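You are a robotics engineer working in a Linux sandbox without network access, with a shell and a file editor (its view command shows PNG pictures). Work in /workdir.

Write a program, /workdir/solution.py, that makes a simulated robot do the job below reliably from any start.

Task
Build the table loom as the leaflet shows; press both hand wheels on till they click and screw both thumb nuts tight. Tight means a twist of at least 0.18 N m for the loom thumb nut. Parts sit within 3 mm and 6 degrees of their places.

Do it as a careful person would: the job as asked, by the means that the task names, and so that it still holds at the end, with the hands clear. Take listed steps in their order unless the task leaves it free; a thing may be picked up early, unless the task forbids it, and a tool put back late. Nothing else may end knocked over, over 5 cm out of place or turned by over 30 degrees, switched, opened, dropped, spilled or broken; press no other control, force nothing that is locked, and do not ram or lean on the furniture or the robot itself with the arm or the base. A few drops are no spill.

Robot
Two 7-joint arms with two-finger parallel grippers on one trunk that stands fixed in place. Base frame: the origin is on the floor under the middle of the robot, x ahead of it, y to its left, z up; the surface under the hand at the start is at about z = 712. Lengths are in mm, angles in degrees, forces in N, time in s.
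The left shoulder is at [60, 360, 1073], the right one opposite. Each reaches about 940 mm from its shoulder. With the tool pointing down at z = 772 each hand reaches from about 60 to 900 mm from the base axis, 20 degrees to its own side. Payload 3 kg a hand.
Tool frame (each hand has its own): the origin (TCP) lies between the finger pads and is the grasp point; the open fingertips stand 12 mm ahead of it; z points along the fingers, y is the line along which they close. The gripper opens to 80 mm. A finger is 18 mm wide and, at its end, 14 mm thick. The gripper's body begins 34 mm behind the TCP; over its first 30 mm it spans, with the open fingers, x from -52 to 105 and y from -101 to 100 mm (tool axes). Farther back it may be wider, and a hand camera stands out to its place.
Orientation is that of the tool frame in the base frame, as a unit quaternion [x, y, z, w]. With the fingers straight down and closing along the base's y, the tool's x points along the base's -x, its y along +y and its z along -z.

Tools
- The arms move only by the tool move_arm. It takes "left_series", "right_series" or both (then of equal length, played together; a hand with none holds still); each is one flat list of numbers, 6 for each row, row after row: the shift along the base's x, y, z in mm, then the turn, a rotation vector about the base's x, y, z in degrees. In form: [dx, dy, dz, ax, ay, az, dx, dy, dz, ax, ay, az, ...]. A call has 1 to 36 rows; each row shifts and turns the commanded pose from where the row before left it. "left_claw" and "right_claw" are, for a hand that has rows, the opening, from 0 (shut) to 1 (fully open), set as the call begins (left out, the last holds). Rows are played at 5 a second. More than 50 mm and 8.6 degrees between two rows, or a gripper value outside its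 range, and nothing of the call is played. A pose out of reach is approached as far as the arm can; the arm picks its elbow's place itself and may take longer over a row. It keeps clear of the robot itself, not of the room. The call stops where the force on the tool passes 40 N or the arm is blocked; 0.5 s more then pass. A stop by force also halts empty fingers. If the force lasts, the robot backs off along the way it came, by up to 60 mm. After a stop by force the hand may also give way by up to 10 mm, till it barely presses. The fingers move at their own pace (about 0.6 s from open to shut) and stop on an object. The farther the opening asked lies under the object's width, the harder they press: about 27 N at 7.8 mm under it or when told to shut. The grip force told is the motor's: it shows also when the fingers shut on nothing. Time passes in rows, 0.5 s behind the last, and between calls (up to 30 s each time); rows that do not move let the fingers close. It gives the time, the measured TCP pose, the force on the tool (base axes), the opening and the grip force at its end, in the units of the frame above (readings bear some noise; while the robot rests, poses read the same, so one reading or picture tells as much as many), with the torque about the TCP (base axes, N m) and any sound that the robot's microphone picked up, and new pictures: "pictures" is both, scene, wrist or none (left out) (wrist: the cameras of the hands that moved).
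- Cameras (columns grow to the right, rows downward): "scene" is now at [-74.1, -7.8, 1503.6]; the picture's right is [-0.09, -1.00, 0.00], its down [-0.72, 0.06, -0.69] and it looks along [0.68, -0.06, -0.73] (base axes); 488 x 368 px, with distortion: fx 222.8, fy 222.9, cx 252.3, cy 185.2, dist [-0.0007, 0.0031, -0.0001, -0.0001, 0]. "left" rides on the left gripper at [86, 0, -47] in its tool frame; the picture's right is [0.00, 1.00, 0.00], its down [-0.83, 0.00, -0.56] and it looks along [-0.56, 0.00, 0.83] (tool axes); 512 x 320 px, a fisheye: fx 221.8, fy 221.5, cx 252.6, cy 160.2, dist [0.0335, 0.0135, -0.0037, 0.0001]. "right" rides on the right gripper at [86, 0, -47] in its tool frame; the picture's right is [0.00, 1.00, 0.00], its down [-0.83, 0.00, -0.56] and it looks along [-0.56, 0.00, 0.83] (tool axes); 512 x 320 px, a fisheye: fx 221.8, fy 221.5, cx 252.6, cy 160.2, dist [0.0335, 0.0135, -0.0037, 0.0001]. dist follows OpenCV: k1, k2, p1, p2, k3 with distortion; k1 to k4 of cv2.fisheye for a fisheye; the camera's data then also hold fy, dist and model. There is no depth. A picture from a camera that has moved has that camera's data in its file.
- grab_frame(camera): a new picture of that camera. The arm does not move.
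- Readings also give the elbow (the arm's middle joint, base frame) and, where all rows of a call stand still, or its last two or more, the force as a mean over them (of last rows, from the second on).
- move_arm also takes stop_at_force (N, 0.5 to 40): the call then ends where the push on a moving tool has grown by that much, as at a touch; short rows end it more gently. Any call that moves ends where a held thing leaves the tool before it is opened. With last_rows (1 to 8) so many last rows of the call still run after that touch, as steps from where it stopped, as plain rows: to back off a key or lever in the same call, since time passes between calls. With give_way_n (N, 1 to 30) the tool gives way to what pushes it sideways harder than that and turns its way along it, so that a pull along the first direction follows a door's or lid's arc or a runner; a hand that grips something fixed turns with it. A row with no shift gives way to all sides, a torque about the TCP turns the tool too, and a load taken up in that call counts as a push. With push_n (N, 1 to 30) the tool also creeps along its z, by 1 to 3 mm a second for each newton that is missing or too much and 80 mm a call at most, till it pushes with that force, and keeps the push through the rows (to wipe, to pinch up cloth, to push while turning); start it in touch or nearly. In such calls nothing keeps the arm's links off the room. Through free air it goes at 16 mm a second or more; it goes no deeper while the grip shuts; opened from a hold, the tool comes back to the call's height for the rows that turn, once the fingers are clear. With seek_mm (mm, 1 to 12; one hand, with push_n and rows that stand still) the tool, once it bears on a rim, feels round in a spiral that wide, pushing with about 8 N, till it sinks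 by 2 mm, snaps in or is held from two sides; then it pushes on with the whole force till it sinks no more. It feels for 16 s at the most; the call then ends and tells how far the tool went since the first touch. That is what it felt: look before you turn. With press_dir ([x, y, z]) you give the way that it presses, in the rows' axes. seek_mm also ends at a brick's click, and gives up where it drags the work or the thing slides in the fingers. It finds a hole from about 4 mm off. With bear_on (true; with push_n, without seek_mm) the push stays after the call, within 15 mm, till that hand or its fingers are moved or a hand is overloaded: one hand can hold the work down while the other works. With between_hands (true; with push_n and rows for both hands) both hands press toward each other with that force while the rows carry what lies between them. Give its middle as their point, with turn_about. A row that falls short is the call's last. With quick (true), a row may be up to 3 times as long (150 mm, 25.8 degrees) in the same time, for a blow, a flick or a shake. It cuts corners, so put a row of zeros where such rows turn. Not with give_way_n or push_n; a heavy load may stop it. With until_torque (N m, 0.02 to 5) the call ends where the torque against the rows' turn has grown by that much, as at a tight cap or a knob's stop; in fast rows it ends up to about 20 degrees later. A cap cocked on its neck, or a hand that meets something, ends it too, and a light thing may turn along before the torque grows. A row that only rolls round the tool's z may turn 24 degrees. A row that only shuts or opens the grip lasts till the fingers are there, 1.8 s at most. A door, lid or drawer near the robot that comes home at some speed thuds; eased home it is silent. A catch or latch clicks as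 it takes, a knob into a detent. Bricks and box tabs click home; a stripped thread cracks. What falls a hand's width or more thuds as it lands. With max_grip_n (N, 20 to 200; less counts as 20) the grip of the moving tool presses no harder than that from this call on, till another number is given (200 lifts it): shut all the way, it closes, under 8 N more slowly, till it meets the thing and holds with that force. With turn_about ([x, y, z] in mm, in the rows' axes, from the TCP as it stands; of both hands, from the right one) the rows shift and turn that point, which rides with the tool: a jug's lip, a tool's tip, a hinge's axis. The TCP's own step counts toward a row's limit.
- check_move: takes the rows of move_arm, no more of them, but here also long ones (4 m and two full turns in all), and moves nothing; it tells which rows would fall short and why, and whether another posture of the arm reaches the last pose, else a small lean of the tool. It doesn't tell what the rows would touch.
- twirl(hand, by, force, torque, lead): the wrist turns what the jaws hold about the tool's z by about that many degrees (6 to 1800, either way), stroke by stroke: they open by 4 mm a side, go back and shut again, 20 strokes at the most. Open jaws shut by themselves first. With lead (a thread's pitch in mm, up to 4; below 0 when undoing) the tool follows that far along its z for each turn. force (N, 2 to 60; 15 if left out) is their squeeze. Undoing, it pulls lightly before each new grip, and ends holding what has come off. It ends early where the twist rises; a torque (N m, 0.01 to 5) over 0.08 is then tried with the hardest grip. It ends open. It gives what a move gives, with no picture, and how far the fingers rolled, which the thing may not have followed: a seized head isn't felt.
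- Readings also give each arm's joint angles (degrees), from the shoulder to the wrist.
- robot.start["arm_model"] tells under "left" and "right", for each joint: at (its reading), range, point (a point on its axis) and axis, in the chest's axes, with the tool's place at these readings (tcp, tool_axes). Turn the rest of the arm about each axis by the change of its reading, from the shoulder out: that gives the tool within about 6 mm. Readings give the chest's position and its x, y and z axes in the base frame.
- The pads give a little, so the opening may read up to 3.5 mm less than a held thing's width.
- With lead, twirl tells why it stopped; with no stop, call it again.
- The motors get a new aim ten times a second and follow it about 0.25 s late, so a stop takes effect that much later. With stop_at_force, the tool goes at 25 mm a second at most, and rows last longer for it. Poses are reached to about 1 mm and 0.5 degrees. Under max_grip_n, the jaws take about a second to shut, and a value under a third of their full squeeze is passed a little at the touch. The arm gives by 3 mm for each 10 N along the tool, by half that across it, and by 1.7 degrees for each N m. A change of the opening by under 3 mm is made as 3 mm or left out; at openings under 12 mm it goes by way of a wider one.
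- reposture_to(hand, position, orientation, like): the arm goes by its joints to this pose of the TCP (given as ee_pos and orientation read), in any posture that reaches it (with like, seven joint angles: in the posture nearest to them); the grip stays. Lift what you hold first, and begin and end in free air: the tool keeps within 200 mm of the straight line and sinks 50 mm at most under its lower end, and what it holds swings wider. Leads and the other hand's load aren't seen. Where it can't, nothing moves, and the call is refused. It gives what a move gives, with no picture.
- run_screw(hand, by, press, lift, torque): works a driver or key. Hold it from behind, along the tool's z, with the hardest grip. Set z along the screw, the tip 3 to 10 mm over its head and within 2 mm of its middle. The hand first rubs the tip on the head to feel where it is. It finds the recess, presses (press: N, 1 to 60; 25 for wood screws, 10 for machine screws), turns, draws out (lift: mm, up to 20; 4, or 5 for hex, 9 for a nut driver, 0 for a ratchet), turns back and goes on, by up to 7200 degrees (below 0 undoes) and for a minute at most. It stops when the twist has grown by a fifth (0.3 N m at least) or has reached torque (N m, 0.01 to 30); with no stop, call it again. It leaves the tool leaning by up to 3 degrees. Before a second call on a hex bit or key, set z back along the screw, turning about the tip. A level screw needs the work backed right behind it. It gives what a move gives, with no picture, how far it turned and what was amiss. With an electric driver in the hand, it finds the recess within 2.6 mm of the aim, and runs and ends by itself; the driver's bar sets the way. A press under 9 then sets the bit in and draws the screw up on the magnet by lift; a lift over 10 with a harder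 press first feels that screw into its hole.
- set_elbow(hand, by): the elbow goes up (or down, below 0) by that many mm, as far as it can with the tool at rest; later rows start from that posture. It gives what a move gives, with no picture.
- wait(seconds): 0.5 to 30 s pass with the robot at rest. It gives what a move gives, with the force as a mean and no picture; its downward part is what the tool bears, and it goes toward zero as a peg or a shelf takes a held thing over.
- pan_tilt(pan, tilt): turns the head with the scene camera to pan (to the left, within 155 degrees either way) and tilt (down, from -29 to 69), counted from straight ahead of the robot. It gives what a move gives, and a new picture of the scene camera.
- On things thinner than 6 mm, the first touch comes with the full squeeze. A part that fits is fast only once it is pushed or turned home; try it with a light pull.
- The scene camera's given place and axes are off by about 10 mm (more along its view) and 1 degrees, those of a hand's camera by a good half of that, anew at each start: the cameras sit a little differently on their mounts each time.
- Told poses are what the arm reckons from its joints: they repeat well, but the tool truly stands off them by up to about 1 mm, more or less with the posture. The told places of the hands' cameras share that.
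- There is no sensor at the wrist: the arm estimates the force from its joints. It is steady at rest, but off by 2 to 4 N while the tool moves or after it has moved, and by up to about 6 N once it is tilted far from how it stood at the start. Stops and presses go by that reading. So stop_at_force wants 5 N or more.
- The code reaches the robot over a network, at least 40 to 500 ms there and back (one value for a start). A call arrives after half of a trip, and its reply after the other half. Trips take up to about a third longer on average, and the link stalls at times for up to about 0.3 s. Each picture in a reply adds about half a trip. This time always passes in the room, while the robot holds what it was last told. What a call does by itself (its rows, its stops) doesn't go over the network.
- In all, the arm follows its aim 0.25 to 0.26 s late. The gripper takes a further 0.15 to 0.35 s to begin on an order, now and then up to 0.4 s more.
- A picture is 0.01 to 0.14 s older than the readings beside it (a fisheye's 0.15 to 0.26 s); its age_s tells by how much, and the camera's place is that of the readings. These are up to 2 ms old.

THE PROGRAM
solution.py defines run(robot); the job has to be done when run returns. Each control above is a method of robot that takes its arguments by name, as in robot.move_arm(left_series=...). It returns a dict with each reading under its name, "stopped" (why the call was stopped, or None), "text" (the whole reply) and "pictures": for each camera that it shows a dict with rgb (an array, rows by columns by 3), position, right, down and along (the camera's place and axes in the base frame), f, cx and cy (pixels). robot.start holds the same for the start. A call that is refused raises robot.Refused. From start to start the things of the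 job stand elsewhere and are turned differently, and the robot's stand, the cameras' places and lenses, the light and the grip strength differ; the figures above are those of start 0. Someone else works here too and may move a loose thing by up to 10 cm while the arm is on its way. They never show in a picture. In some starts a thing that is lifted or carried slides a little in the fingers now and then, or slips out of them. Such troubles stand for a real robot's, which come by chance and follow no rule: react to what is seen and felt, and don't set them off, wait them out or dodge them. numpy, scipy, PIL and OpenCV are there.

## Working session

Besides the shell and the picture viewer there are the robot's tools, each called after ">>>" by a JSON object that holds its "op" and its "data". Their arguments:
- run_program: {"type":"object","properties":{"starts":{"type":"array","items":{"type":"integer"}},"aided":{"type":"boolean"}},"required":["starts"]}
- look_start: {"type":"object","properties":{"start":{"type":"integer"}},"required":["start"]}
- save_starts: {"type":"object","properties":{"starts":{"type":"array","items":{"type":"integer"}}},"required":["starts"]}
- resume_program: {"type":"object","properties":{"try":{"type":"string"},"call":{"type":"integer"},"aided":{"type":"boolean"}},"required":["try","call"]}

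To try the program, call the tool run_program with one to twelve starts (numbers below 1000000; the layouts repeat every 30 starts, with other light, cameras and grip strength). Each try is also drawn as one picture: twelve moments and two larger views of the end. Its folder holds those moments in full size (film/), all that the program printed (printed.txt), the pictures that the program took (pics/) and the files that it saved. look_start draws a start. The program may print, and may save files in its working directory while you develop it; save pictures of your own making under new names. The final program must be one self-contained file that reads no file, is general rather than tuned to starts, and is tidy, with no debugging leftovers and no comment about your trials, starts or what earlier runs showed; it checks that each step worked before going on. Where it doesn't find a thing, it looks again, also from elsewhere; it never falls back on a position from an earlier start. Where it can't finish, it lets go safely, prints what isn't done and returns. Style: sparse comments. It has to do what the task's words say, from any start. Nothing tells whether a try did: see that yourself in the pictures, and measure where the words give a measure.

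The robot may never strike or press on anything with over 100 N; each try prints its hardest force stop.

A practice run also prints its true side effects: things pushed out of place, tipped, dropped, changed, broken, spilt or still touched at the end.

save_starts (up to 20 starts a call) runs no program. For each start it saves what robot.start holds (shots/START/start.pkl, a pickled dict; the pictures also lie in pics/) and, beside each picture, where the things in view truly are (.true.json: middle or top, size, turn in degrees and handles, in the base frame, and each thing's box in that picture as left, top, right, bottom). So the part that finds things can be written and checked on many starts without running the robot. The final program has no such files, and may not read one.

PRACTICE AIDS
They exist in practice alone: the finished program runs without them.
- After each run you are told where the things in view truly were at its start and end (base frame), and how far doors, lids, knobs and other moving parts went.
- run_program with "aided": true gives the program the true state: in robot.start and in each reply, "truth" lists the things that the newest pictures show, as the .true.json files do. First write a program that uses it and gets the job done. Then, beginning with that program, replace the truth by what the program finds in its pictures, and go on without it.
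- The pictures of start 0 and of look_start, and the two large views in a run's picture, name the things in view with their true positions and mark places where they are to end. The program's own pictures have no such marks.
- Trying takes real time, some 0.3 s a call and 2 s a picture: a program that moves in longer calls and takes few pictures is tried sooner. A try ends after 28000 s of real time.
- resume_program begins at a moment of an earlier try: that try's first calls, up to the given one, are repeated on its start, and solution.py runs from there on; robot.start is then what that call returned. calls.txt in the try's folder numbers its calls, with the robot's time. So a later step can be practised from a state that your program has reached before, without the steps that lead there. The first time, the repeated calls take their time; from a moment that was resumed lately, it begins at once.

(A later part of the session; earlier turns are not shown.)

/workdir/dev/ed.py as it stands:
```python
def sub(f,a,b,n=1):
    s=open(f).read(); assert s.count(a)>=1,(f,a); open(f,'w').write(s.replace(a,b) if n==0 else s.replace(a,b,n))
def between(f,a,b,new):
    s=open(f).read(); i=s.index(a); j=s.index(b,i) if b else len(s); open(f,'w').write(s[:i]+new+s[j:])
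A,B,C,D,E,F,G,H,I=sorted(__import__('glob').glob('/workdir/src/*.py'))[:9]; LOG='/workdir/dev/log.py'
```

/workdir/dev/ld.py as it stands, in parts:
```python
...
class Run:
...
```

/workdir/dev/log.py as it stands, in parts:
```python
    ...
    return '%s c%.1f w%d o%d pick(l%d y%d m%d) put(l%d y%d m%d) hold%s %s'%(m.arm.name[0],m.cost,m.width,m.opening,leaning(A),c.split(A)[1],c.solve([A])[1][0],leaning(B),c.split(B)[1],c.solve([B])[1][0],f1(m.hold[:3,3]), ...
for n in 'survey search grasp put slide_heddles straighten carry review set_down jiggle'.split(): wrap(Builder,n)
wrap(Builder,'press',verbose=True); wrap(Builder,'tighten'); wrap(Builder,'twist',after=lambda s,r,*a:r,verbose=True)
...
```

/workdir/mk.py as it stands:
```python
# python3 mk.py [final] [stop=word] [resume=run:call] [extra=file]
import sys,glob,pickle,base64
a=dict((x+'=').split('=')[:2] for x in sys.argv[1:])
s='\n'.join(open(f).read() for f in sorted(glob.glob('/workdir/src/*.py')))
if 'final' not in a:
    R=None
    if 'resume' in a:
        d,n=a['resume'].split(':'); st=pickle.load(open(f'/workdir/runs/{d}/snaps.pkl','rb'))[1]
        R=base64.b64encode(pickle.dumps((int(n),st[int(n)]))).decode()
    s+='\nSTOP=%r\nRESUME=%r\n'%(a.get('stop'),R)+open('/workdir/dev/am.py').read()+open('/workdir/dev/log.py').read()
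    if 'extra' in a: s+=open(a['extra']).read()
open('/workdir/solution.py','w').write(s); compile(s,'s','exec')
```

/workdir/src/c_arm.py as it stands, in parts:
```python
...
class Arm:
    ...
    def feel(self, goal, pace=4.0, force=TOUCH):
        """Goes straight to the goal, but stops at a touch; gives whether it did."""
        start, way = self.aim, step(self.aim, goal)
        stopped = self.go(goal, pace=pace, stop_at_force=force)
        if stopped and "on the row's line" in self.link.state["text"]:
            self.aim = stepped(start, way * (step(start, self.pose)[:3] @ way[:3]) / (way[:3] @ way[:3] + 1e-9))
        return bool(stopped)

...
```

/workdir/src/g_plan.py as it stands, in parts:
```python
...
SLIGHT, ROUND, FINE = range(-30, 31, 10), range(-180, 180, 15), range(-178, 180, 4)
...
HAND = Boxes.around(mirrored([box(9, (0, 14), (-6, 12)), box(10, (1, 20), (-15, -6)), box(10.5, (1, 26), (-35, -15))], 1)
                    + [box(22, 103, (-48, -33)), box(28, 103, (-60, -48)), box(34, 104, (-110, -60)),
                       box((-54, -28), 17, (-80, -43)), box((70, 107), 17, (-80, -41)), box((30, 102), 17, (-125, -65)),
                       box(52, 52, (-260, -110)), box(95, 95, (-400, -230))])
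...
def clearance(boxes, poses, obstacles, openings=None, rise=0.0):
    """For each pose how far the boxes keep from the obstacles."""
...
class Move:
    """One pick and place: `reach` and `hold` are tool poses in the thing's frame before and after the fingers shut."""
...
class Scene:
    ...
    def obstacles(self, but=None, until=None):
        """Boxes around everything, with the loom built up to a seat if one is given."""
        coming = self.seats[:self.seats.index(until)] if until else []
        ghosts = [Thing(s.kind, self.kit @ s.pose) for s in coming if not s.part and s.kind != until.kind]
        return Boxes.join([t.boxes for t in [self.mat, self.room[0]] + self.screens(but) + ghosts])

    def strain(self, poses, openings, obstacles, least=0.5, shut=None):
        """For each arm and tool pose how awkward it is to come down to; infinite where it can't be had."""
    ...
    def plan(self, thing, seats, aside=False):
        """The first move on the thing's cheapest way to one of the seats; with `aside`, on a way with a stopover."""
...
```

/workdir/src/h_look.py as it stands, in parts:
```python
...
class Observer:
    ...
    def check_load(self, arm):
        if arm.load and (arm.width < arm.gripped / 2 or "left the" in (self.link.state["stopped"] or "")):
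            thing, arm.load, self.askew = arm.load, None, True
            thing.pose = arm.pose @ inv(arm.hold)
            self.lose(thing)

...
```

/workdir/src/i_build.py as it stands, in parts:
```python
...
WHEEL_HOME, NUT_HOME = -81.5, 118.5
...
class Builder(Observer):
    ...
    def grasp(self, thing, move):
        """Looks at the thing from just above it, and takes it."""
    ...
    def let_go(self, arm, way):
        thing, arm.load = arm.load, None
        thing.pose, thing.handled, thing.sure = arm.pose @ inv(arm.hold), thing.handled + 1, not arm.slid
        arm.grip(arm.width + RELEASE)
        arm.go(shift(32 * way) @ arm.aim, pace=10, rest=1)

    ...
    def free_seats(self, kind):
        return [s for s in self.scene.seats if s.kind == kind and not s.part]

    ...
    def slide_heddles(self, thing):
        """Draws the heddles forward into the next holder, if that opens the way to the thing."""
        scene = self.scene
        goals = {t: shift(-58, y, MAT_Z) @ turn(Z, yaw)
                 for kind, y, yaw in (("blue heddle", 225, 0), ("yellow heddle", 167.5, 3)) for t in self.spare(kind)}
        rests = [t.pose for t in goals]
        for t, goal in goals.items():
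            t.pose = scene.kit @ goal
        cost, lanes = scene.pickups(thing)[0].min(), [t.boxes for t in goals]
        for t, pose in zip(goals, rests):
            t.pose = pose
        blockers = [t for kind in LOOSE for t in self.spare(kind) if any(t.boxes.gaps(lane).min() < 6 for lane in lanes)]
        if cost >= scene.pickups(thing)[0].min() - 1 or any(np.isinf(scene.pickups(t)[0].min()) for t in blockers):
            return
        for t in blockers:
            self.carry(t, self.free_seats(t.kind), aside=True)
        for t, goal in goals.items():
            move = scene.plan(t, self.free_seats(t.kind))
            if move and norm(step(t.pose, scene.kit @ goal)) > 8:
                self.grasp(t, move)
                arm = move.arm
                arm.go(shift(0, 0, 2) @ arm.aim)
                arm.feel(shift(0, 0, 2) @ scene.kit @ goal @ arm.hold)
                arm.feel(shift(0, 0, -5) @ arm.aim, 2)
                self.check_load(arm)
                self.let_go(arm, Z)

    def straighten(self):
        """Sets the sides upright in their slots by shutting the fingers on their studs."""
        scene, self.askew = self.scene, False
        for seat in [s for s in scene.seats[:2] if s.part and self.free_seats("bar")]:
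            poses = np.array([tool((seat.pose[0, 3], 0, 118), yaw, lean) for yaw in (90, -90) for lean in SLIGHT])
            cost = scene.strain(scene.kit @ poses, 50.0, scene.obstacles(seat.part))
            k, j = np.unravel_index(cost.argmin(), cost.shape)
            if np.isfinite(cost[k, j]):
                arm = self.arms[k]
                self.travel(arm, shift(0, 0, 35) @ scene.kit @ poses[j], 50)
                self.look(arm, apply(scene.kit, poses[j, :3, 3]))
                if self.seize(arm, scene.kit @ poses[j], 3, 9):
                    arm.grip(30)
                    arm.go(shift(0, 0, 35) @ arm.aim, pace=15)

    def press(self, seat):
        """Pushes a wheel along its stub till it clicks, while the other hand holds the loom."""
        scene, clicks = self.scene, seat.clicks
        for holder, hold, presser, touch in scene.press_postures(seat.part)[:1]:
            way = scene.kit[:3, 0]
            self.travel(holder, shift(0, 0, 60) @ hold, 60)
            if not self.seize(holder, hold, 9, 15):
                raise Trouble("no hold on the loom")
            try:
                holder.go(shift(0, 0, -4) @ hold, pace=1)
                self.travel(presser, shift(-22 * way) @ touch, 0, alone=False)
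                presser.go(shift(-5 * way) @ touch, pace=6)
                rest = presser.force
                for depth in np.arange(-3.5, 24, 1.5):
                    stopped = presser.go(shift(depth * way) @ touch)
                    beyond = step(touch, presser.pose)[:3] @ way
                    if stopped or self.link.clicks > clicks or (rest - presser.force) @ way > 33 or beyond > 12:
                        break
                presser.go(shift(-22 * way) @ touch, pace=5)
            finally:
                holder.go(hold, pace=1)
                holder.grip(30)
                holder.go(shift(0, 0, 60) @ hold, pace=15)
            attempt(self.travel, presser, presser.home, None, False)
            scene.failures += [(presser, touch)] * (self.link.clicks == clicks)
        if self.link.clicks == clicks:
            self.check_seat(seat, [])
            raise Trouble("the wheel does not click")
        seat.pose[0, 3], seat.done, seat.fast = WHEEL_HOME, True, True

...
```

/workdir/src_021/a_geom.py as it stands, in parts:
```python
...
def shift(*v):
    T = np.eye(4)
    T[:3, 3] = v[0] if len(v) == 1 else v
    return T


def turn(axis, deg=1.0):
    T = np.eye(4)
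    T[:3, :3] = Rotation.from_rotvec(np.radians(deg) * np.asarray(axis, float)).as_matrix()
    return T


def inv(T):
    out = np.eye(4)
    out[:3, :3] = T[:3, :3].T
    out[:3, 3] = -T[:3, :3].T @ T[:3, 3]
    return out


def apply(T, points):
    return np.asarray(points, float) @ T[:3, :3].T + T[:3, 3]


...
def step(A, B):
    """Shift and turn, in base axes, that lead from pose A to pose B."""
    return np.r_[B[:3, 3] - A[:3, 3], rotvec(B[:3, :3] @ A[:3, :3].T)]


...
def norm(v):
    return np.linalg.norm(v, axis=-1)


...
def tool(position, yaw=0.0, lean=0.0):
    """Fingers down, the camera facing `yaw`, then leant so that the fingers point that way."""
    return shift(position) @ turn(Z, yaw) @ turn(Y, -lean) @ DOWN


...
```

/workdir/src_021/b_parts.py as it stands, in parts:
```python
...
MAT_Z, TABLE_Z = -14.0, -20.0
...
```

```bash
cd /workdir; for d in runs/021* runs/023*; do echo $d $(stat -c %y $d/log.txt | cut -c12-19) $(stat -c %y $d/film.png | cut -c12-19) $(ls $d/pics/*.png | wc -l) $(du -sm $d | cut -f1)MB; done; df -h /workdir | tail -1; grep -B0 -h "lower -> False" runs/02[013]_*/log.txt | awk '{print $8}' | sort -n | tr '\n' ' '
```

```text
runs/021_start30 22:27:29 00:00:00 60 21MB
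runs/021_start31 22:27:18 00:00:00 74 25MB
runs/021_start32 22:29:00 00:00:00 73 24MB
runs/021_start33 23:00:46 00:00:00 151 43MB
runs/021_start39 22:29:56 00:00:00 88 26MB
runs/021_start40 22:30:36 00:00:00 92 27MB
runs/021_start41 22:32:12 00:00:00 214 59MB
runs/021_start46 22:35:03 00:00:00 124 37MB
runs/023_start31 00:17:16 00:00:00 117 36MB
runs/023_start46 00:22:25 00:00:00 120 36MB
runs/023_start60 00:26:16 00:00:00 140 39MB
/dev/vda        252G  2.7G   79G   4% /
                                                                                                                          3.1 3.2 4.1 4.3 4.5 4.6 4.7 5.1 5.2 5.2 5.2 5.2 5.3 5.4 5.4 5.4 5.5 5.6 5.6 5.6 6.0 6.0 6.1 6.1 6.2 6.4 6.4 6.5 6.6 6.7 6.7 6.7 7.3 7.4 7.6 7.6 7.8 8.0 8.0 8.2 8.3 8.4 8.6 8.6 8.6 8.8 8.9 9.0 9.0 9.1 9.4 14.0 14.0 14.7 15.1 15.1 15.5 15.6 15.7 15.8 15.8 15.9 15.9 16.0 16.0 16.0 16.1 16.1 16.2 16.2 16.3 16.3 16.4 16.4 16.4 16.5 16.6 16.7 16.7 16.8 16.8 16.9 16.9 16.9 17.0 17.0 17.0 17.1 17.2 17.2 17.3 17.6 17.6 17.6 17.6 17.7 17.8 17.8 17.8 17.9 18.2 18.3 18.4 18.8 19.7 30.1 30.3 30.3 30.4 30.5 30.6 30.9 30.9 30.9 31.1 31.2 31.4 50.9 79.0 79.3 79.6 80.1 80.1 
```

```bash
cd /workdir; python3 - <<'EOF'
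exec(open('dev/ed.py').read())
between(I,'''        for t, goal in goals.items():
            move = scene.plan(t, self.free_seats(t.kind))''',"    def straighten",'''        for t, goal in goals.items():
            if norm(step(t.pose, scene.kit @ goal)) > 8:
                self.slide(t, goal)

    def slide(self, heddle, goal):
        scene = self.scene
        holds = np.array([tool((42, 0, 83), yaw, lean) for yaw in (0, 180) for lean in SLIGHT])
        cost = sum(scene.strain(pose @ holds, 25.0, scene.obstacles(heddle)) for pose in (heddle.pose, scene.kit @ goal))
        k, j = np.unravel_index(cost.argmin(), cost.shape)
        if np.isfinite(cost[k, j]):
            arm = self.arms[k]
            self.grasp(heddle, Move(cost[k, j], arm, holds[j], holds[j], 9.4, 25.0, goal, None))
            arm.feel(scene.kit @ goal @ arm.hold)
            self.check_load(arm)
            self.let_go(arm, Z)

''')
sub(I,"        seat.pose[0, 3], seat.done, seat.fast = WHEEL_HOME, True, True","        seat.pose[0, 3], seat.done, seat.fast, self.askew = WHEEL_HOME, True, True, not self.free_seats(\"wheel\")")
sub(LOG,"review set_down jiggle'","review set_down jiggle slide'")
EOF
export OMP_NUM_THREADS=1 OPENBLAS_NUM_THREADS=1; cat > tmp/k.py <<'EOF'
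exec(open('/workdir/dev/ld.py').read())
R=Run('023_start60'); n=[n for n in sorted(R.S) if n>76][0]; sc=R.scene(n)
holds = np.array([tool((42, 0, 83), yaw, lean) for yaw in (0, 180) for lean in SLIGHT])
for kind,y,yaw in (("blue heddle", 225, 0), ("yellow heddle", 167.5, 3)):
    t=[t for t in sc.parts if t.kind==kind][0]; goal=shift(-58, y, MAT_Z) @ turn(Z, yaw)
    print(apply(inv(sc.kit),t.middle))
    for pose in (t.pose, sc.kit @ goal): print(sc.strain(pose @ holds, 25.0, sc.obstacles(t)).round(1), clearance(HAND,pose@holds,sc.obstacles(t),np.full(len(holds),25.)).round())
    t.pose=sc.kit@goal
EOF
python3 tmp/k.py
```

```text
[-44.94 224.31  28.06]
[[1.4 0.7 0.5 0.6 1.5 inf inf inf inf 1.5 0.6 0.6 0.7 1.4]
 [inf inf inf 1.6 1.6 inf inf inf inf 1.6 1.6 inf inf inf]] [ 13.  12.   9.   6.   2.  -3. -11. -11.  -3.   2.   6.   9.  12.  13.]
[[1.2 1.  1.  1.  inf inf inf inf inf inf 1.  1.  1.  1.2]
 [inf inf inf 1.4 inf inf inf inf inf inf 1.4 inf inf inf]] [  7.   5.   3.   3.  -6. -13. -15. -15. -13.  -6.   3.   3.   5.   7.]
[ 24.82 169.87  26.38]
[[inf inf inf 0.5 0.4 0.6 0.8 0.8 0.6 0.4 0.5 inf inf inf]
 [inf inf inf inf inf 0.7 0.9 0.9 0.7 inf inf inf inf inf]] [12. 16. 16. 16. 16. 16. 16. 16. 16. 16. 16. 16. 16. 10.]
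[[inf 1.  0.7 0.6 0.6 0.7 1.  1.  0.7 0.6 0.6 0.7 1.  inf]
 [inf inf 1.  0.7 0.7 0.8 1.  1.  0.8 0.7 0.7 1.  inf inf]] [6. 6. 6. 6. 7. 7. 7. 7. 7. 7. 6. 6. 6. 6.]
```

```bash
cd /workdir; python3 mk.py
```

```text
(no output)
```

>>> {"op": "run_program", "data": {"starts": [62,64,65,66,67,68,69,71,73,74,75,90], "aided": true}}

```text
start 62: the program ran to its end; ended at 492 s after 245 calls; force stops 0; side effects: none; picture: runs/024_start62/film.png
truly, at the start (base frame, mm): loom side middle [665.0, 235.0, 784.0], turned 0.0 degrees; loom side middle [665.0, 175.0, 784.0], turned 0.0 degrees; loom beam middle [727.0, -284.0, 731.0], turned -90.0 degrees; loom rod middle [735.0, -404.0, 726.0], turned -90.0 degrees; blue heddle middle [740.0, 115.0, 757.0], turned -90.0 degrees; loom beam middle [727.0, -344.0, 731.0], turned -90.0 degrees; loom rod middle [735.0, -454.0, 726.0], turned -90.0 degrees; yellow heddle middle [740.0, 60.0, 757.0], turned -90.0 degrees; bearing key middle [645.0, 108.0, 731.0], turned -70.0 degrees; bearing key middle [516.0, 120.0, 731.0], turned -105.0 degrees; bearing key middle [652.0, 300.0, 725.0], turned 153.0 degrees; loom top bar middle [543.0, -80.0, 731.0], turned 0.0 degrees; loom shuttle middle [513.0, -243.0, 726.0], turned -13.0 degrees; loom hand wheel middle [580.0, -284.0, 738.0], turned -90.0 degrees; loom thumb nut middle [512.0, -343.0, 724.0], turned 123.0 degrees; loom hand wheel middle [580.0, -344.0, 738.0], turned -90.0 degrees
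truly, at the end (base frame, mm): loom side middle [654.0, 298.0, 744.0], turned 0.0 degrees; loom side middle [655.0, -112.0, 788.0], turned 90.0 degrees; loom beam middle [728.0, -284.0, 731.0], turned -90.0 degrees; loom rod middle [735.0, -404.0, 726.0], turned -90.0 degrees; blue heddle middle [656.0, 115.0, 757.0], turned -90.0 degrees; loom beam middle [728.0, -344.0, 731.0], turned -90.0 degrees; loom rod middle [735.0, -454.0, 726.0], turned -90.0 degrees; yellow heddle middle [656.0, 58.0, 757.0], turned -87.0 degrees; bearing key middle [560.0, -421.0, 731.0], turned 32.0 degrees; bearing key middle [833.0, 42.0, 725.0], turned 0.0 degrees; bearing key middle [516.0, 120.0, 731.0], turned -105.0 degrees; bearing key middle [652.0, 303.0, 725.0], turned 46.0 degrees; loom top bar middle [543.0, -80.0, 731.0], turned 0.0 degrees; loom shuttle middle [513.0, -243.0, 726.0], turned -13.0 degrees; loom hand wheel middle [580.0, -284.0, 738.0], turned -90.0 degrees; loom thumb nut middle [512.0, -343.0, 724.0], turned 123.0 degrees
Setback: the side does not go in.
Setback: lost the side.
Setback: no way to take the side.
Setback: no way to take the side.
Setback: no way to take the side.
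Setback: no way to take the side.
Setback: no way to take the side.
Setback: no way to take the side.
Setback: no way to take the side.
Setback: no way to take the side.
Setback: no way to take the side.
Setback: no way to take the side.
Setback: no way to take the side.
Setback: no way to take the side.
Setback: no way to take the side.
Setback: no way to take the side.
Not done: far side, left beam, right beam, far left key, near left key, far right key, near right key, left wheel, right wheel, left rod, right rod, blue heddle, yellow heddle, bar, far nut, near nut, shuttle.

start 64: the program ran to its end; ended at 1651 s after 1119 calls; force stops 0; side effects: none; picture: runs/024_start64/film.png
truly, at the start (base frame, mm): loom side middle [665.0, 135.0, 784.0], turned 0.0 degrees; loom side middle [665.0, 75.0, 784.0], turned 0.0 degrees; loom beam middle [727.0, -385.0, 731.0], turned -90.0 degrees; loom rod middle [735.0, -505.0, 726.0], turned -90.0 degrees; blue heddle middle [740.0, 15.0, 757.0], turned -90.0 degrees; loom beam middle [727.0, -445.0, 731.0], turned -90.0 degrees; loom rod middle [735.0, -555.0, 726.0], turned -90.0 degrees; yellow heddle middle [740.0, -40.0, 757.0], turned -90.0 degrees; bearing key middle [585.0, -76.0, 731.0], turned 11.0 degrees; bearing key middle [496.0, 48.0, 725.0], turned 82.0 degrees; bearing key middle [513.0, -62.0, 731.0], turned -116.0 degrees; bearing key middle [828.0, -134.0, 725.0], turned -92.0 degrees; loom top bar middle [543.0, -180.0, 731.0], turned 0.0 degrees; loom shuttle middle [546.0, -548.0, 726.0], turned 56.0 degrees; loom hand wheel middle [580.0, -384.0, 738.0], turned -90.0 degrees; loom thumb nut middle [834.0, -571.0, 718.0], turned 144.0 degrees
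truly, at the end (base frame, mm): loom side middle [656.0, -210.0, 788.0], turned 90.0 degrees; loom side middle [776.0, -210.0, 788.0], turned 90.0 degrees; loom beam middle [709.0, -109.0, 762.0], turned -90.0 degrees; loom rod middle [717.0, -148.0, 774.0], turned 90.0 degrees; blue heddle middle [717.0, -194.0, 791.0], turned -90.0 degrees; loom beam middle [709.0, -309.0, 762.0], turned -90.0 degrees; loom rod middle [717.0, -272.0, 774.0], turned -90.0 degrees; yellow heddle middle [717.0, -226.0, 791.0], turned -90.0 degrees; bearing key middle [657.0, -110.0, 783.0], turned -90.0 degrees; bearing key middle [656.0, -310.0, 783.0], turned 90.0 degrees; bearing key middle [776.0, -306.0, 788.0], turned -90.0 degrees; bearing key middle [775.0, -110.0, 783.0], turned -90.0 degrees; loom top bar middle [717.0, -210.0, 839.0], turned 90.0 degrees; loom shuttle middle [718.0, -210.0, 847.0], turned -90.0 degrees; loom hand wheel middle [635.0, -109.0, 762.0], turned -90.0 degrees; loom thumb nut middle [656.0, -210.0, 850.0], turned -119.0 degrees
Setback: lost the shuttle.
The loom is built.

start 65: the program ran to its end; ended at 1870 s after 958 calls; force stops 0; side effects: none; picture: runs/024_start65/film.png
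truly, at the start (base frame, mm): loom side middle [665.0, 235.0, 784.0], turned 0.0 degrees; loom side middle [665.0, 175.0, 784.0], turned 0.0 degrees; loom beam middle [727.0, -285.0, 731.0], turned -90.0 degrees; loom rod middle [735.0, -405.0, 726.0], turned -90.0 degrees; blue heddle middle [740.0, 115.0, 757.0], turned -90.0 degrees; loom beam middle [727.0, -345.0, 731.0], turned -90.0 degrees; loom rod middle [735.0, -455.0, 726.0], turned -90.0 degrees; yellow heddle middle [740.0, 60.0, 757.0], turned -90.0 degrees; bearing key middle [596.0, 284.0, 725.0], turned 0.0 degrees; bearing key middle [501.0, 41.0, 725.0], turned -78.0 degrees; bearing key middle [689.0, 146.0, 731.0], turned -178.0 degrees; bearing key middle [835.0, 35.0, 725.0], turned 106.0 degrees; loom top bar middle [543.0, -80.0, 731.0], turned 0.0 degrees; loom shuttle middle [508.0, -210.0, 726.0], turned 40.0 degrees; loom hand wheel middle [580.0, -284.0, 738.0], turned -90.0 degrees; loom thumb nut middle [605.0, -430.0, 724.0], turned -90.0 degrees
truly, at the end (base frame, mm): loom side middle [657.0, -110.0, 788.0], turned -90.0 degrees; loom side middle [777.0, -110.0, 788.0], turned 90.0 degrees; loom beam middle [711.0, -10.0, 762.0], turned -90.0 degrees; loom rod middle [717.0, -48.0, 774.0], turned -90.0 degrees; blue heddle middle [717.0, -94.0, 791.0], turned -90.0 degrees; loom beam middle [710.0, -210.0, 762.0], turned -90.0 degrees; loom rod middle [716.0, -172.0, 774.0], turned -90.0 degrees; yellow heddle middle [717.0, -126.0, 791.0], turned -90.0 degrees; bearing key middle [657.0, -10.0, 783.0], turned -90.0 degrees; bearing key middle [656.0, -209.0, 783.0], turned -90.0 degrees; bearing key middle [777.0, -10.0, 783.0], turned -90.0 degrees; bearing key middle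 [776.0, -210.0, 783.0], turned 90.0 degrees; loom top bar middle [716.0, -110.0, 839.0], turned -90.0 degrees; loom shuttle middle [717.0, -110.0, 847.0], turned -91.0 degrees; loom hand wheel middle [637.0, -9.0, 762.0], turned -90.0 degrees; loom thumb nut middle [657.0, -110.0, 850.0], turned 162.0 degrees
Setback: no way to take the key.
The loom is built.

start 66: the program ran to its end; ended at 2078 s after 1244 calls; force stops 0; side effects: none; picture: runs/024_start66/film.png
truly, at the start (base frame, mm): loom side middle [665.0, 235.0, 784.0], turned 0.0 degrees; loom side middle [665.0, 175.0, 784.0], turned 0.0 degrees; loom beam middle [727.0, -285.0, 731.0], turned -90.0 degrees; loom rod middle [735.0, -405.0, 726.0], turned -90.0 degrees; blue heddle middle [740.0, 115.0, 757.0], turned -90.0 degrees; loom beam middle [727.0, -345.0, 731.0], turned -90.0 degrees; loom rod middle [735.0, -455.0, 726.0], turned -90.0 degrees; yellow heddle middle [740.0, 60.0, 757.0], turned -90.0 degrees; bearing key middle [630.0, 73.0, 731.0], turned 119.0 degrees; bearing key middle [514.0, 35.0, 731.0], turned -171.0 degrees; bearing key middle [585.0, 42.0, 731.0], turned -102.0 degrees; bearing key middle [595.0, -207.0, 731.0], turned 51.0 degrees; loom top bar middle [543.0, -80.0, 731.0], turned 0.0 degrees; loom shuttle middle [613.0, -286.0, 726.0], turned 179.0 degrees; loom hand wheel middle [580.0, -284.0, 738.0], turned -90.0 degrees; loom thumb nut middle [699.0, -498.0, 719.0], turned 1.0 degrees
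truly, at the end (base frame, mm): loom side middle [657.0, -110.0, 788.0], turned -90.0 degrees; loom side middle [777.0, -110.0, 788.0], turned 90.0 degrees; loom beam middle [710.0, -10.0, 762.0], turned -90.0 degrees; loom rod middle [717.0, -48.0, 774.0], turned -90.0 degrees; blue heddle middle [717.0, -94.0, 791.0], turned -90.0 degrees; loom beam middle [709.0, -210.0, 762.0], turned -90.0 degrees; loom rod middle [717.0, -172.0, 774.0], turned -90.0 degrees; yellow heddle middle [717.0, -126.0, 791.0], turned -90.0 degrees; bearing key middle [777.0, -11.0, 783.0], turned 90.0 degrees; bearing key middle [657.0, -10.0, 783.0], turned -90.0 degrees; bearing key middle [657.0, -210.0, 783.0], turned -90.0 degrees; bearing key middle [776.0, -210.0, 783.0], turned 90.0 degrees; loom top bar middle [716.0, -110.0, 839.0], turned -90.0 degrees; loom shuttle middle [717.0, -109.0, 847.0], turned 90.0 degrees; loom hand wheel middle [636.0, -10.0, 762.0], turned -90.0 degrees; loom thumb nut middle [657.0, -110.0, 851.0], turned 45.0 degrees
Setback: lost the key.
Setback: no way to take the key.
Setback: no way to take the key.
Setback: lost the nut.
The loom is built.

start 67: the program ran to its end; ended at 1252 s after 574 calls; force stops 0; side effects: none; picture: runs/024_start67/film.png
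truly, at the start (base frame, mm): loom side middle [665.0, 235.0, 784.0], turned 0.0 degrees; loom side middle [665.0, 175.0, 784.0], turned 0.0 degrees; loom beam middle [727.0, -285.0, 731.0], turned -90.0 degrees; loom rod middle [735.0, -405.0, 726.0], turned -90.0 degrees; blue heddle middle [740.0, 115.0, 757.0], turned -90.0 degrees; loom beam middle [727.0, -345.0, 731.0], turned -90.0 degrees; loom rod middle [735.0, -455.0, 726.0], turned -90.0 degrees; yellow heddle middle [740.0, 60.0, 757.0], turned -90.0 degrees; bearing key middle [539.0, 81.0, 731.0], turned 37.0 degrees; bearing key middle [852.0, -131.0, 721.0], turned -84.0 degrees; bearing key middle [603.0, -41.0, 731.0], turned -47.0 degrees; bearing key middle [605.0, -140.0, 731.0], turned -24.0 degrees; loom top bar middle [543.0, -80.0, 731.0], turned 0.0 degrees; loom shuttle middle [562.0, -404.0, 726.0], turned -89.0 degrees; loom hand wheel middle [580.0, -284.0, 738.0], turned -90.0 degrees; loom thumb nut middle [499.0, -473.0, 719.0], turned -21.0 degrees
truly, at the end (base frame, mm): loom side middle [651.0, 235.0, 784.0], turned 0.0 degrees; loom side middle [655.0, -110.0, 788.0], turned 90.0 degrees; loom beam middle [727.0, -285.0, 731.0], turned -90.0 degrees; loom rod middle [735.0, -405.0, 726.0], turned -90.0 degrees; blue heddle middle [740.0, 115.0, 757.0], turned -90.0 degrees; loom beam middle [727.0, -345.0, 731.0], turned -90.0 degrees; loom rod middle [735.0, -455.0, 726.0], turned -90.0 degrees; yellow heddle middle [740.0, 60.0, 757.0], turned -90.0 degrees; bearing key middle [539.0, 81.0, 731.0], turned 37.0 degrees; bearing key middle [852.0, -131.0, 721.0], turned -84.0 degrees; bearing key middle [548.0, -211.0, 731.0], turned 30.0 degrees; bearing key middle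 [635.0, -391.0, 731.0], turned 180.0 degrees; loom top bar middle [543.0, -80.0, 731.0], turned 0.0 degrees; loom shuttle middle [562.0, -404.0, 726.0], turned -89.0 degrees; loom hand wheel middle [580.0, -284.0, 738.0], turned -90.0 degrees; loom thumb nut middle [499.0, -473.0, 719.0], turned -21.0 degrees
Setback: no way to take the key.
Setback: no way to take the key.
Setback: no way to take the key.
Setback: no way to take the key.
Setback: lost the side.
Setback: a side can't be found.
Setback: a side can't be found.
Setback: a side can't be found.
Setback: a side can't be found.
Setback: a side can't be found.
Setback: a side can't be found.
Setback: a side can't be found.
Setback: a side can't be found.
Setback: a side can't be found.
Setback: a side can't be found.
Setback: a side can't be found.
Setback: a side can't be found.
Setback: a side can't be found.
Not done: far side, left beam, right beam, far left key, near left key, far right key, near right key, left wheel, right wheel, left rod, right rod, blue heddle, yellow heddle, bar, far nut, near nut, shuttle.

start 68: the program ran to its end; ended at 1404 s after 883 calls; force stops 0; side effects: none; picture: runs/024_start68/film.png
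truly, at the start (base frame, mm): loom side middle [665.0, 235.0, 784.0], turned 0.0 degrees; loom side middle [665.0, 175.0, 784.0], turned 0.0 degrees; loom beam middle [727.0, -285.0, 731.0], turned -90.0 degrees; loom rod middle [735.0, -405.0, 726.0], turned -90.0 degrees; blue heddle middle [740.0, 115.0, 757.0], turned -90.0 degrees; loom beam middle [727.0, -345.0, 731.0], turned -90.0 degrees; loom rod middle [735.0, -455.0, 726.0], turned -90.0 degrees; yellow heddle middle [740.0, 60.0, 757.0], turned -90.0 degrees; bearing key middle [587.0, 42.0, 731.0], turned 132.0 degrees; bearing key middle [612.0, -102.0, 731.0], turned 70.0 degrees; bearing key middle [600.0, -51.0, 731.0], turned -144.0 degrees; bearing key middle [611.0, 300.0, 725.0], turned 168.0 degrees; loom top bar middle [543.0, -80.0, 731.0], turned 0.0 degrees; loom shuttle middle [519.0, -234.0, 726.0], turned 142.0 degrees; loom hand wheel middle [580.0, -284.0, 738.0], turned -90.0 degrees; loom thumb nut middle [639.0, -446.0, 724.0], turned 15.0 degrees
truly, at the end (base frame, mm): loom side middle [658.0, -111.0, 788.0], turned -90.0 degrees; loom side middle [777.0, -110.0, 788.0], turned 90.0 degrees; loom beam middle [711.0, -10.0, 762.0], turned -90.0 degrees; loom rod middle [718.0, -48.0, 774.0], turned 90.0 degrees; blue heddle middle [718.0, -95.0, 791.0], turned -90.0 degrees; loom beam middle [711.0, -210.0, 762.0], turned -90.0 degrees; loom rod middle [718.0, -172.0, 774.0], turned -90.0 degrees; yellow heddle middle [718.0, -126.0, 791.0], turned -90.0 degrees; bearing key middle [658.0, -211.0, 783.0], turned -90.0 degrees; bearing key middle [777.0, -10.0, 783.0], turned 90.0 degrees; bearing key middle [777.0, -210.0, 783.0], turned -90.0 degrees; bearing key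 middle [658.0, -11.0, 783.0], turned -90.0 degrees; loom top bar middle [717.0, -110.0, 839.0], turned 90.0 degrees; loom shuttle middle [718.0, -111.0, 847.0], turned -90.0 degrees; loom hand wheel middle [637.0, -11.0, 762.0], turned -90.0 degrees; loom thumb nut middle [777.0, -110.0, 850.0], turned 6.0 degrees
The loom is built.

start 69: the program ran to its end; ended at 1620 s after 1052 calls; force stops 0; side effects: none; picture: runs/024_start69/film.png
truly, at the start (base frame, mm): loom side middle [665.0, 235.0, 784.0], turned 0.0 degrees; loom side middle [665.0, 175.0, 784.0], turned 0.0 degrees; loom beam middle [727.0, -284.0, 731.0], turned -90.0 degrees; loom rod middle [735.0, -404.0, 726.0], turned -90.0 degrees; blue heddle middle [740.0, 115.0, 757.0], turned -90.0 degrees; loom beam middle [727.0, -344.0, 731.0], turned -90.0 degrees; loom rod middle [735.0, -454.0, 726.0], turned -90.0 degrees; yellow heddle middle [740.0, 60.0, 757.0], turned -90.0 degrees; bearing key middle [513.0, 88.0, 731.0], turned 118.0 degrees; bearing key middle [511.0, 20.0, 731.0], turned 162.0 degrees; bearing key middle [851.0, -17.0, 721.0], turned 116.0 degrees; bearing key middle [655.0, 304.0, 721.0], turned -170.0 degrees; loom top bar middle [543.0, -80.0, 731.0], turned 0.0 degrees; loom shuttle middle [548.0, -213.0, 726.0], turned -121.0 degrees; loom hand wheel middle [580.0, -284.0, 738.0], turned -90.0 degrees; loom thumb nut middle [626.0, -448.0, 724.0], turned 89.0 degrees
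truly, at the end (base frame, mm): loom side middle [657.0, -109.0, 788.0], turned -90.0 degrees; loom side middle [776.0, -109.0, 788.0], turned 90.0 degrees; loom beam middle [710.0, -9.0, 762.0], turned -90.0 degrees; loom rod middle [716.0, -47.0, 774.0], turned -90.0 degrees; blue heddle middle [716.0, -93.0, 791.0], turned -90.0 degrees; loom beam middle [709.0, -208.0, 762.0], turned -90.0 degrees; loom rod middle [716.0, -170.0, 774.0], turned -90.0 degrees; yellow heddle middle [716.0, -124.0, 791.0], turned -90.0 degrees; bearing key middle [657.0, -209.0, 783.0], turned -90.0 degrees; bearing key middle [776.0, -209.0, 783.0], turned -90.0 degrees; bearing key middle [776.0, -9.0, 783.0], turned 90.0 degrees; bearing key middle [657.0, -9.0, 783.0], turned 90.0 degrees; loom top bar middle [716.0, -108.0, 839.0], turned -90.0 degrees; loom shuttle middle [717.0, -109.0, 847.0], turned 90.0 degrees; loom hand wheel middle [636.0, -9.0, 762.0], turned -90.0 degrees; loom thumb nut middle [657.0, -109.0, 850.0], turned 56.0 degrees
Setback: lost the nut.
The loom is built.

start 71: the program ran to its end; ended at 1884 s after 1100 calls; force stops 0; side effects: none; picture: runs/024_start71/film.png
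truly, at the start (base frame, mm): loom side middle [665.0, 235.0, 784.0], turned 0.0 degrees; loom side middle [665.0, 175.0, 784.0], turned 0.0 degrees; loom beam middle [727.0, -285.0, 731.0], turned -90.0 degrees; loom rod middle [735.0, -405.0, 726.0], turned -90.0 degrees; blue heddle middle [740.0, 115.0, 757.0], turned -90.0 degrees; loom beam middle [727.0, -345.0, 731.0], turned -90.0 degrees; loom rod middle [735.0, -455.0, 726.0], turned -90.0 degrees; yellow heddle middle [740.0, 60.0, 757.0], turned -90.0 degrees; bearing key middle [834.0, -22.0, 725.0], turned 1.0 degrees; bearing key middle [576.0, 114.0, 727.0], turned 109.0 degrees; bearing key middle [637.0, 133.0, 731.0], turned -139.0 degrees; bearing key middle [603.0, 20.0, 731.0], turned 105.0 degrees; loom top bar middle [543.0, -80.0, 731.0], turned 0.0 degrees; loom shuttle middle [534.0, -224.0, 726.0], turned -174.0 degrees; loom hand wheel middle [580.0, -284.0, 738.0], turned -90.0 degrees; loom thumb nut middle [515.0, -326.0, 724.0], turned 148.0 degrees
truly, at the end (base frame, mm): loom side middle [644.0, -109.0, 788.0], turned -92.0 degrees; loom side middle [763.0, -113.0, 788.0], turned 88.0 degrees; loom beam middle [699.0, -10.0, 762.0], turned -91.0 degrees; loom rod middle [706.0, -50.0, 774.0], turned -91.0 degrees; blue heddle middle [704.0, -95.0, 791.0], turned -92.0 degrees; loom beam middle [693.0, -210.0, 762.0], turned -92.0 degrees; loom rod middle [702.0, -172.0, 774.0], turned -92.0 degrees; yellow heddle middle [703.0, -127.0, 791.0], turned -91.0 degrees; bearing key middle [737.0, -40.0, 745.0], turned -2.0 degrees; bearing key middle [608.0, -52.0, 731.0], turned 139.0 degrees; bearing key middle [640.0, -209.0, 783.0], turned -92.0 degrees; bearing key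 middle [760.0, -212.0, 783.0], turned -92.0 degrees; loom top bar middle [703.0, -111.0, 839.0], turned -92.0 degrees; loom shuttle middle [702.0, -111.0, 847.0], turned 88.0 degrees; loom hand wheel middle [625.0, -8.0, 762.0], turned -91.0 degrees; loom thumb nut middle [763.0, -113.0, 850.0], turned 32.0 degrees
Setback: the side does not go in.
Setback: no way to take the rod.
Setback: lost the rod.
The loom is built.

start 73: the program ran to its end; ended at 1307 s after 719 calls; force stops 0; side effects: none; picture: runs/024_start73/film.png
truly, at the start (base frame, mm): loom side middle [665.0, 135.0, 784.0], turned 0.0 degrees; loom side middle [665.0, 75.0, 784.0], turned 0.0 degrees; loom beam middle [727.0, -384.0, 731.0], turned -90.0 degrees; loom rod middle [735.0, -504.0, 726.0], turned -90.0 degrees; blue heddle middle [740.0, 15.0, 757.0], turned -90.0 degrees; loom beam middle [727.0, -444.0, 731.0], turned -90.0 degrees; loom rod middle [735.0, -554.0, 726.0], turned -90.0 degrees; yellow heddle middle [740.0, -40.0, 757.0], turned -90.0 degrees; bearing key middle [609.0, -96.0, 731.0], turned 15.0 degrees; bearing key middle [501.0, 28.0, 725.0], turned 38.0 degrees; bearing key middle [568.0, 46.0, 731.0], turned -176.0 degrees; bearing key middle [579.0, -11.0, 731.0], turned 38.0 degrees; loom top bar middle [543.0, -180.0, 731.0], turned 0.0 degrees; loom shuttle middle [527.0, -321.0, 726.0], turned -164.0 degrees; loom hand wheel middle [580.0, -384.0, 738.0], turned -90.0 degrees; loom thumb nut middle [619.0, -493.0, 724.0], turned 88.0 degrees
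truly, at the end (base frame, mm): loom side middle [658.0, -211.0, 789.0], turned -90.0 degrees; loom side middle [777.0, -210.0, 789.0], turned -90.0 degrees; loom beam middle [710.0, -111.0, 762.0], turned -90.0 degrees; loom rod middle [717.0, -149.0, 774.0], turned 90.0 degrees; blue heddle middle [718.0, -195.0, 792.0], turned -90.0 degrees; loom beam middle [710.0, -310.0, 762.0], turned -90.0 degrees; loom rod middle [717.0, -273.0, 774.0], turned -90.0 degrees; yellow heddle middle [718.0, -227.0, 792.0], turned -90.0 degrees; bearing key middle [776.0, -111.0, 783.0], turned 90.0 degrees; bearing key middle [776.0, -311.0, 783.0], turned 90.0 degrees; bearing key middle [657.0, -310.0, 783.0], turned -90.0 degrees; bearing key middle [657.0, -110.0, 783.0], turned -90.0 degrees; loom top bar middle [717.0, -210.0, 839.0], turned 90.0 degrees; loom shuttle middle [718.0, -211.0, 847.0], turned 90.0 degrees; loom hand wheel middle [636.0, -111.0, 762.0], turned -90.0 degrees; loom thumb nut middle [776.0, -210.0, 850.0], turned 81.0 degrees
Setback: the key is not as last seen.
Setback: lost the key.
The loom is built.

start 74: the program ran to its end; ended at 4860 s after 3137 calls; force stops 0; side effects: none; picture: runs/024_start74/film.png
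truly, at the start (base frame, mm): loom side middle [665.0, 235.0, 784.0], turned 0.0 degrees; loom side middle [665.0, 175.0, 784.0], turned 0.0 degrees; loom beam middle [727.0, -285.0, 731.0], turned -90.0 degrees; loom rod middle [735.0, -405.0, 726.0], turned -90.0 degrees; blue heddle middle [740.0, 115.0, 757.0], turned -90.0 degrees; loom beam middle [727.0, -345.0, 731.0], turned -90.0 degrees; loom rod middle [735.0, -455.0, 726.0], turned -90.0 degrees; yellow heddle middle [740.0, 60.0, 757.0], turned -90.0 degrees; bearing key middle [569.0, 57.0, 731.0], turned -156.0 degrees; bearing key middle [498.0, 57.0, 725.0], turned -28.0 degrees; bearing key middle [593.0, 285.0, 725.0], turned 88.0 degrees; bearing key middle [495.0, 129.0, 725.0], turned -84.0 degrees; loom top bar middle [543.0, -80.0, 731.0], turned 0.0 degrees; loom shuttle middle [599.0, -167.0, 726.0], turned -170.0 degrees; loom hand wheel middle [580.0, -284.0, 738.0], turned -90.0 degrees; loom thumb nut middle [516.0, -321.0, 724.0], turned -91.0 degrees
truly, at the end (base frame, mm): loom side middle [656.0, -110.0, 788.0], turned -90.0 degrees; loom side middle [776.0, -111.0, 788.0], turned 90.0 degrees; loom beam middle [710.0, -11.0, 762.0], turned -91.0 degrees; loom rod middle [717.0, -49.0, 774.0], turned 89.0 degrees; blue heddle middle [716.0, -95.0, 791.0], turned -91.0 degrees; loom beam middle [709.0, -211.0, 762.0], turned -91.0 degrees; loom rod middle [717.0, -173.0, 774.0], turned -91.0 degrees; yellow heddle middle [716.0, -127.0, 791.0], turned -91.0 degrees; bearing key middle [776.0, -12.0, 783.0], turned 90.0 degrees; bearing key middle [776.0, -212.0, 783.0], turned -90.0 degrees; bearing key middle [657.0, -10.0, 783.0], turned 90.0 degrees; bearing key middle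 [656.0, -210.0, 783.0], turned -90.0 degrees; loom top bar middle [716.0, -110.0, 839.0], turned 89.0 degrees; loom shuttle middle [545.0, -210.0, 726.0], turned 90.0 degrees; loom hand wheel middle [636.0, -10.0, 762.0], turned -91.0 degrees; loom thumb nut middle [776.0, -112.0, 850.0], turned 6.0 degrees
Setback: the rod does not go in.
Setback: lost the nut.
Setback: the nut does not sit right.
Setback: the nut does not get tight.
Setback: the nut does not get tight.
Setback: the nut does not get tight.
Setback: the nut does not get tight.
Setback: the nut does not get tight.
Setback: the nut does not get tight.
Setback: the nut does not get tight.
Setback: the nut does not get tight.
Setback: the nut does not get tight.
Not done: far nut, near nut, shuttle.

start 75: the program ran to its end; ended at 1712 s after 1273 calls; force stops 1, the hardest at 40 N; side effects: none; picture: runs/024_start75/film.png
truly, at the start (base frame, mm): loom side middle [665.0, 235.0, 784.0], turned 0.0 degrees; loom side middle [665.0, 175.0, 784.0], turned 0.0 degrees; loom beam middle [727.0, -285.0, 731.0], turned -90.0 degrees; loom rod middle [735.0, -405.0, 726.0], turned -90.0 degrees; blue heddle middle [740.0, 115.0, 757.0], turned -90.0 degrees; loom beam middle [727.0, -345.0, 731.0], turned -90.0 degrees; loom rod middle [735.0, -455.0, 726.0], turned -90.0 degrees; yellow heddle middle [740.0, 60.0, 757.0], turned -90.0 degrees; bearing key middle [612.0, 287.0, 725.0], turned -90.0 degrees; bearing key middle [603.0, -45.0, 731.0], turned -60.0 degrees; bearing key middle [502.0, 121.0, 725.0], turned -78.0 degrees; bearing key middle [563.0, 90.0, 731.0], turned -105.0 degrees; loom top bar middle [543.0, -80.0, 731.0], turned 0.0 degrees; loom shuttle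 middle [511.0, -228.0, 726.0], turned -112.0 degrees; loom hand wheel middle [580.0, -284.0, 738.0], turned -90.0 degrees; loom thumb nut middle [573.0, -473.0, 724.0], turned -101.0 degrees
truly, at the end (base frame, mm): loom side middle [657.0, -110.0, 788.0], turned -90.0 degrees; loom side middle [777.0, -110.0, 788.0], turned 90.0 degrees; loom beam middle [711.0, -10.0, 762.0], turned -90.0 degrees; loom rod middle [717.0, -48.0, 774.0], turned -90.0 degrees; blue heddle middle [717.0, -94.0, 791.0], turned -90.0 degrees; loom beam middle [710.0, -210.0, 762.0], turned -90.0 degrees; loom rod middle [717.0, -171.0, 774.0], turned -90.0 degrees; yellow heddle middle [717.0, -125.0, 791.0], turned -90.0 degrees; bearing key middle [658.0, -6.0, 788.0], turned 90.0 degrees; bearing key middle [777.0, -10.0, 783.0], turned -90.0 degrees; bearing key middle [657.0, -209.0, 783.0], turned -90.0 degrees; bearing key middle [777.0, -209.0, 783.0], turned -90.0 degrees; loom top bar middle [716.0, -109.0, 839.0], turned -89.0 degrees; loom shuttle middle [718.0, -110.0, 847.0], turned 90.0 degrees; loom hand wheel middle [637.0, -10.0, 762.0], turned -90.0 degrees; loom thumb nut middle [657.0, -110.0, 850.0], turned -113.0 degrees
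Setback: lost the side.
Setback: the shuttle does not go in.
The loom is built.

start 90: the program ran to its end; ended at 814 s after 322 calls; force stops 0; side effects: none; picture: runs/024_start90/film.png
truly, at the start (base frame, mm): loom side middle [665.0, 235.0, 784.0], turned 0.0 degrees; loom side middle [665.0, 175.0, 784.0], turned 0.0 degrees; loom beam middle [727.0, -284.0, 731.0], turned -90.0 degrees; loom rod middle [735.0, -404.0, 726.0], turned -90.0 degrees; blue heddle middle [740.0, 115.0, 757.0], turned -90.0 degrees; loom beam middle [727.0, -344.0, 731.0], turned -90.0 degrees; loom rod middle [735.0, -454.0, 726.0], turned -90.0 degrees; yellow heddle middle [740.0, 60.0, 757.0], turned -90.0 degrees; bearing key middle [640.0, 97.0, 731.0], turned 103.0 degrees; bearing key middle [533.0, 31.0, 731.0], turned -11.0 degrees; bearing key middle [599.0, -38.0, 731.0], turned 65.0 degrees; bearing key middle [852.0, 13.0, 725.0], turned 146.0 degrees; loom top bar middle [543.0, -80.0, 731.0], turned 0.0 degrees; loom shuttle middle [499.0, -250.0, 724.0], turned -40.0 degrees; loom hand wheel middle [580.0, -284.0, 738.0], turned -90.0 degrees; loom thumb nut middle [630.0, -456.0, 724.0], turned 71.0 degrees
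truly, at the end (base frame, mm): loom side middle [655.0, -111.0, 788.0], turned -90.0 degrees; loom side middle [775.0, -110.0, 788.0], turned 90.0 degrees; loom beam middle [706.0, -10.0, 762.0], turned -90.0 degrees; loom rod middle [735.0, -404.0, 726.0], turned -90.0 degrees; blue heddle middle [740.0, 115.0, 757.0], turned -90.0 degrees; loom beam middle [708.0, -210.0, 762.0], turned -90.0 degrees; loom rod middle [735.0, -454.0, 726.0], turned -90.0 degrees; yellow heddle middle [740.0, 60.0, 757.0], turned -90.0 degrees; bearing key middle [656.0, -211.0, 783.0], turned -90.0 degrees; bearing key middle [655.0, -11.0, 783.0], turned -90.0 degrees; bearing key middle [776.0, -211.0, 783.0], turned -90.0 degrees; bearing key middle [852.0, 13.0, 725.0], turned 146.0 degrees; loom top bar middle [543.0, -80.0, 731.0], turned 0.0 degrees; loom shuttle middle [498.0, -249.0, 724.0], turned -40.0 degrees; loom hand wheel middle [580.0, -283.0, 738.0], turned -90.0 degrees; loom thumb nut middle [630.0, -456.0, 724.0], turned 71.0 degrees
Setback: lost the key.
Setback: no way to take the key.
Setback: no way to take the key.
Setback: the key is not as last seen.
Setback: no way to take the key.
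Setback: no way to take the key.
Setback: no way to take the key.
Setback: no way to take the key.
Setback: no way to take the key.
Setback: no way to take the key.
Setback: no way to take the key.
Setback: no way to take the key.
Setback: no way to take the key.
Setback: no way to take the key.
Setback: no way to take the key.
Setback: no way to take the key.
Not done: far left key, left wheel, right wheel, left rod, right rod, blue heddle, yellow heddle, bar, far nut, near nut, shuttle.
```

```bash
cd /workdir; N=9 ./S 024_start6[247]; N=14 ./S 024_start7[15]
```

```text
== 024_start62  245 491.6 END cpu 133
99 jiggle left
103 lower -> False miss[0.3 0.2 7.9 0 -0.1 0.2] !!
110 lower -> False miss[1.9 -0.1 16.5 -0.4 -0.3 -0.1] !!
117 lower -> False miss[0.9 -1.5 15.9 -1.0 -0.3 -0.3] !!
124 lower -> False miss[-1.0 1.6 16.1 2.0 0.5 0.2] !!
131 lower -> False miss[0.6 -1.0 13.6 0.1 -0.1 0] !!
138 lower -> False miss[0.3 -1.0 13.4 0 -0.1 0] !!
139 !! TROUBLE the side does not go in
145 gauge side v145 marks 1.26 1.48 1.52 [0.2 0 8.6 0 0.9 0.1] MOVED SLID TRUE err[-2.3 -0.5 5.0] yaw 179.7/0 tilt 1.0/0
== 024_start64 1119 1650.7 END cpu 79
58 gauge key v58 marks 0.93 0.92 0.91 [-0.3 0.6 -0.5 -0.1 0.2 0.1] MOVED SLID TRUE err[-0.6 -0.1 1.4] yaw 90.1/90 tilt 0.2/0
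60 gauge key v60 marks 1.11 1.10 1.11 [-0.1 0.1 0.1 0 0.2 0] MOVED SLID TRUE err[0.1 0 2.3] yaw 90.0/90 tilt 0.4/0
101 jiggle right
103 lower -> False miss[-0.2 0.9 6.6 0.5 0.4 0] !!
111 jiggle right
113 lower -> False miss[0.5 0.3 6.7 -0.2 -0.1 0.2] !!
329 straighten
705 lower -> False miss[0.7 -0.8 4.4 0 0.2 0.2] !!
1068 . r [630.7 -377.5 899.7] F [-0.9 1.5 0.2] T 0.26 w 0 heard: thud | stopped in row 14 (right hand): the held thing left the tool; the commanded po
== 024_start67  574 1251.6 END cpu 164
80 !! TROUBLE no way to take the key
85 !! TROUBLE no way to take the key
89 !! TROUBLE no way to take the key
93 !! TROUBLE no way to take the key
101 !! TROUBLE lost the side
101 search side side[-49.4 344.6 212.8]
143 !! TROUBLE a side can't be found
143 straighten
161 search side
== 024_start71 1100 1883.6 END cpu 145
89 jiggle left
93 lower -> False miss[0.3 0.6 10.4 0.1 0.4 -0.3] !!
100 jiggle left
104 lower -> False miss[0.5 -1.5 10.1 -0.7 0 0.1] !!
111 jiggle left
115 lower -> False miss[1.3 -0.5 9.1 -0.8 -0.4 -0.2] !!
122 jiggle left
124 lower -> False miss[0.7 0 10.9 0.1 -0.2 0.2] !!
131 jiggle left
135 lower -> False miss[0.7 -0.5 9.2 -0.5 -0.1 0.1] !!
142 jiggle left
146 lower -> False miss[0.6 0.6 7.2 -0.1 0.1 -0.1] !!
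147 !! TROUBLE the side does not go in
156 lower -> False miss[-1.4 0.1 8.7 0.4 0.8 -0.1] !!
== 024_start75 1273 1712.4 END cpu 78
66 !! TROUBLE lost the side
66 search side side[-49.8 284.5 75.4]
71 straighten
328 straighten
1138 jiggle right
1140 lower -> False miss[0.3 0.8 5.4 -0.1 -0.3 -0.2] !!
1145 jiggle right
1147 lower -> False miss[0.6 0 5.3 0.4 -0.3 -0.2] !!
1152 jiggle right
1156 lower -> False miss[0.5 0.6 2.5 0 0.2 0.3] !!
1162 jiggle right
1164 lower -> False miss[0.9 0.1 4.8 0.2 -0.1 -0.1] !!
1173 jiggle right
1175 lower -> False miss[0.4 -0.4 6.7 0 -0.3 -0.2] !!
```

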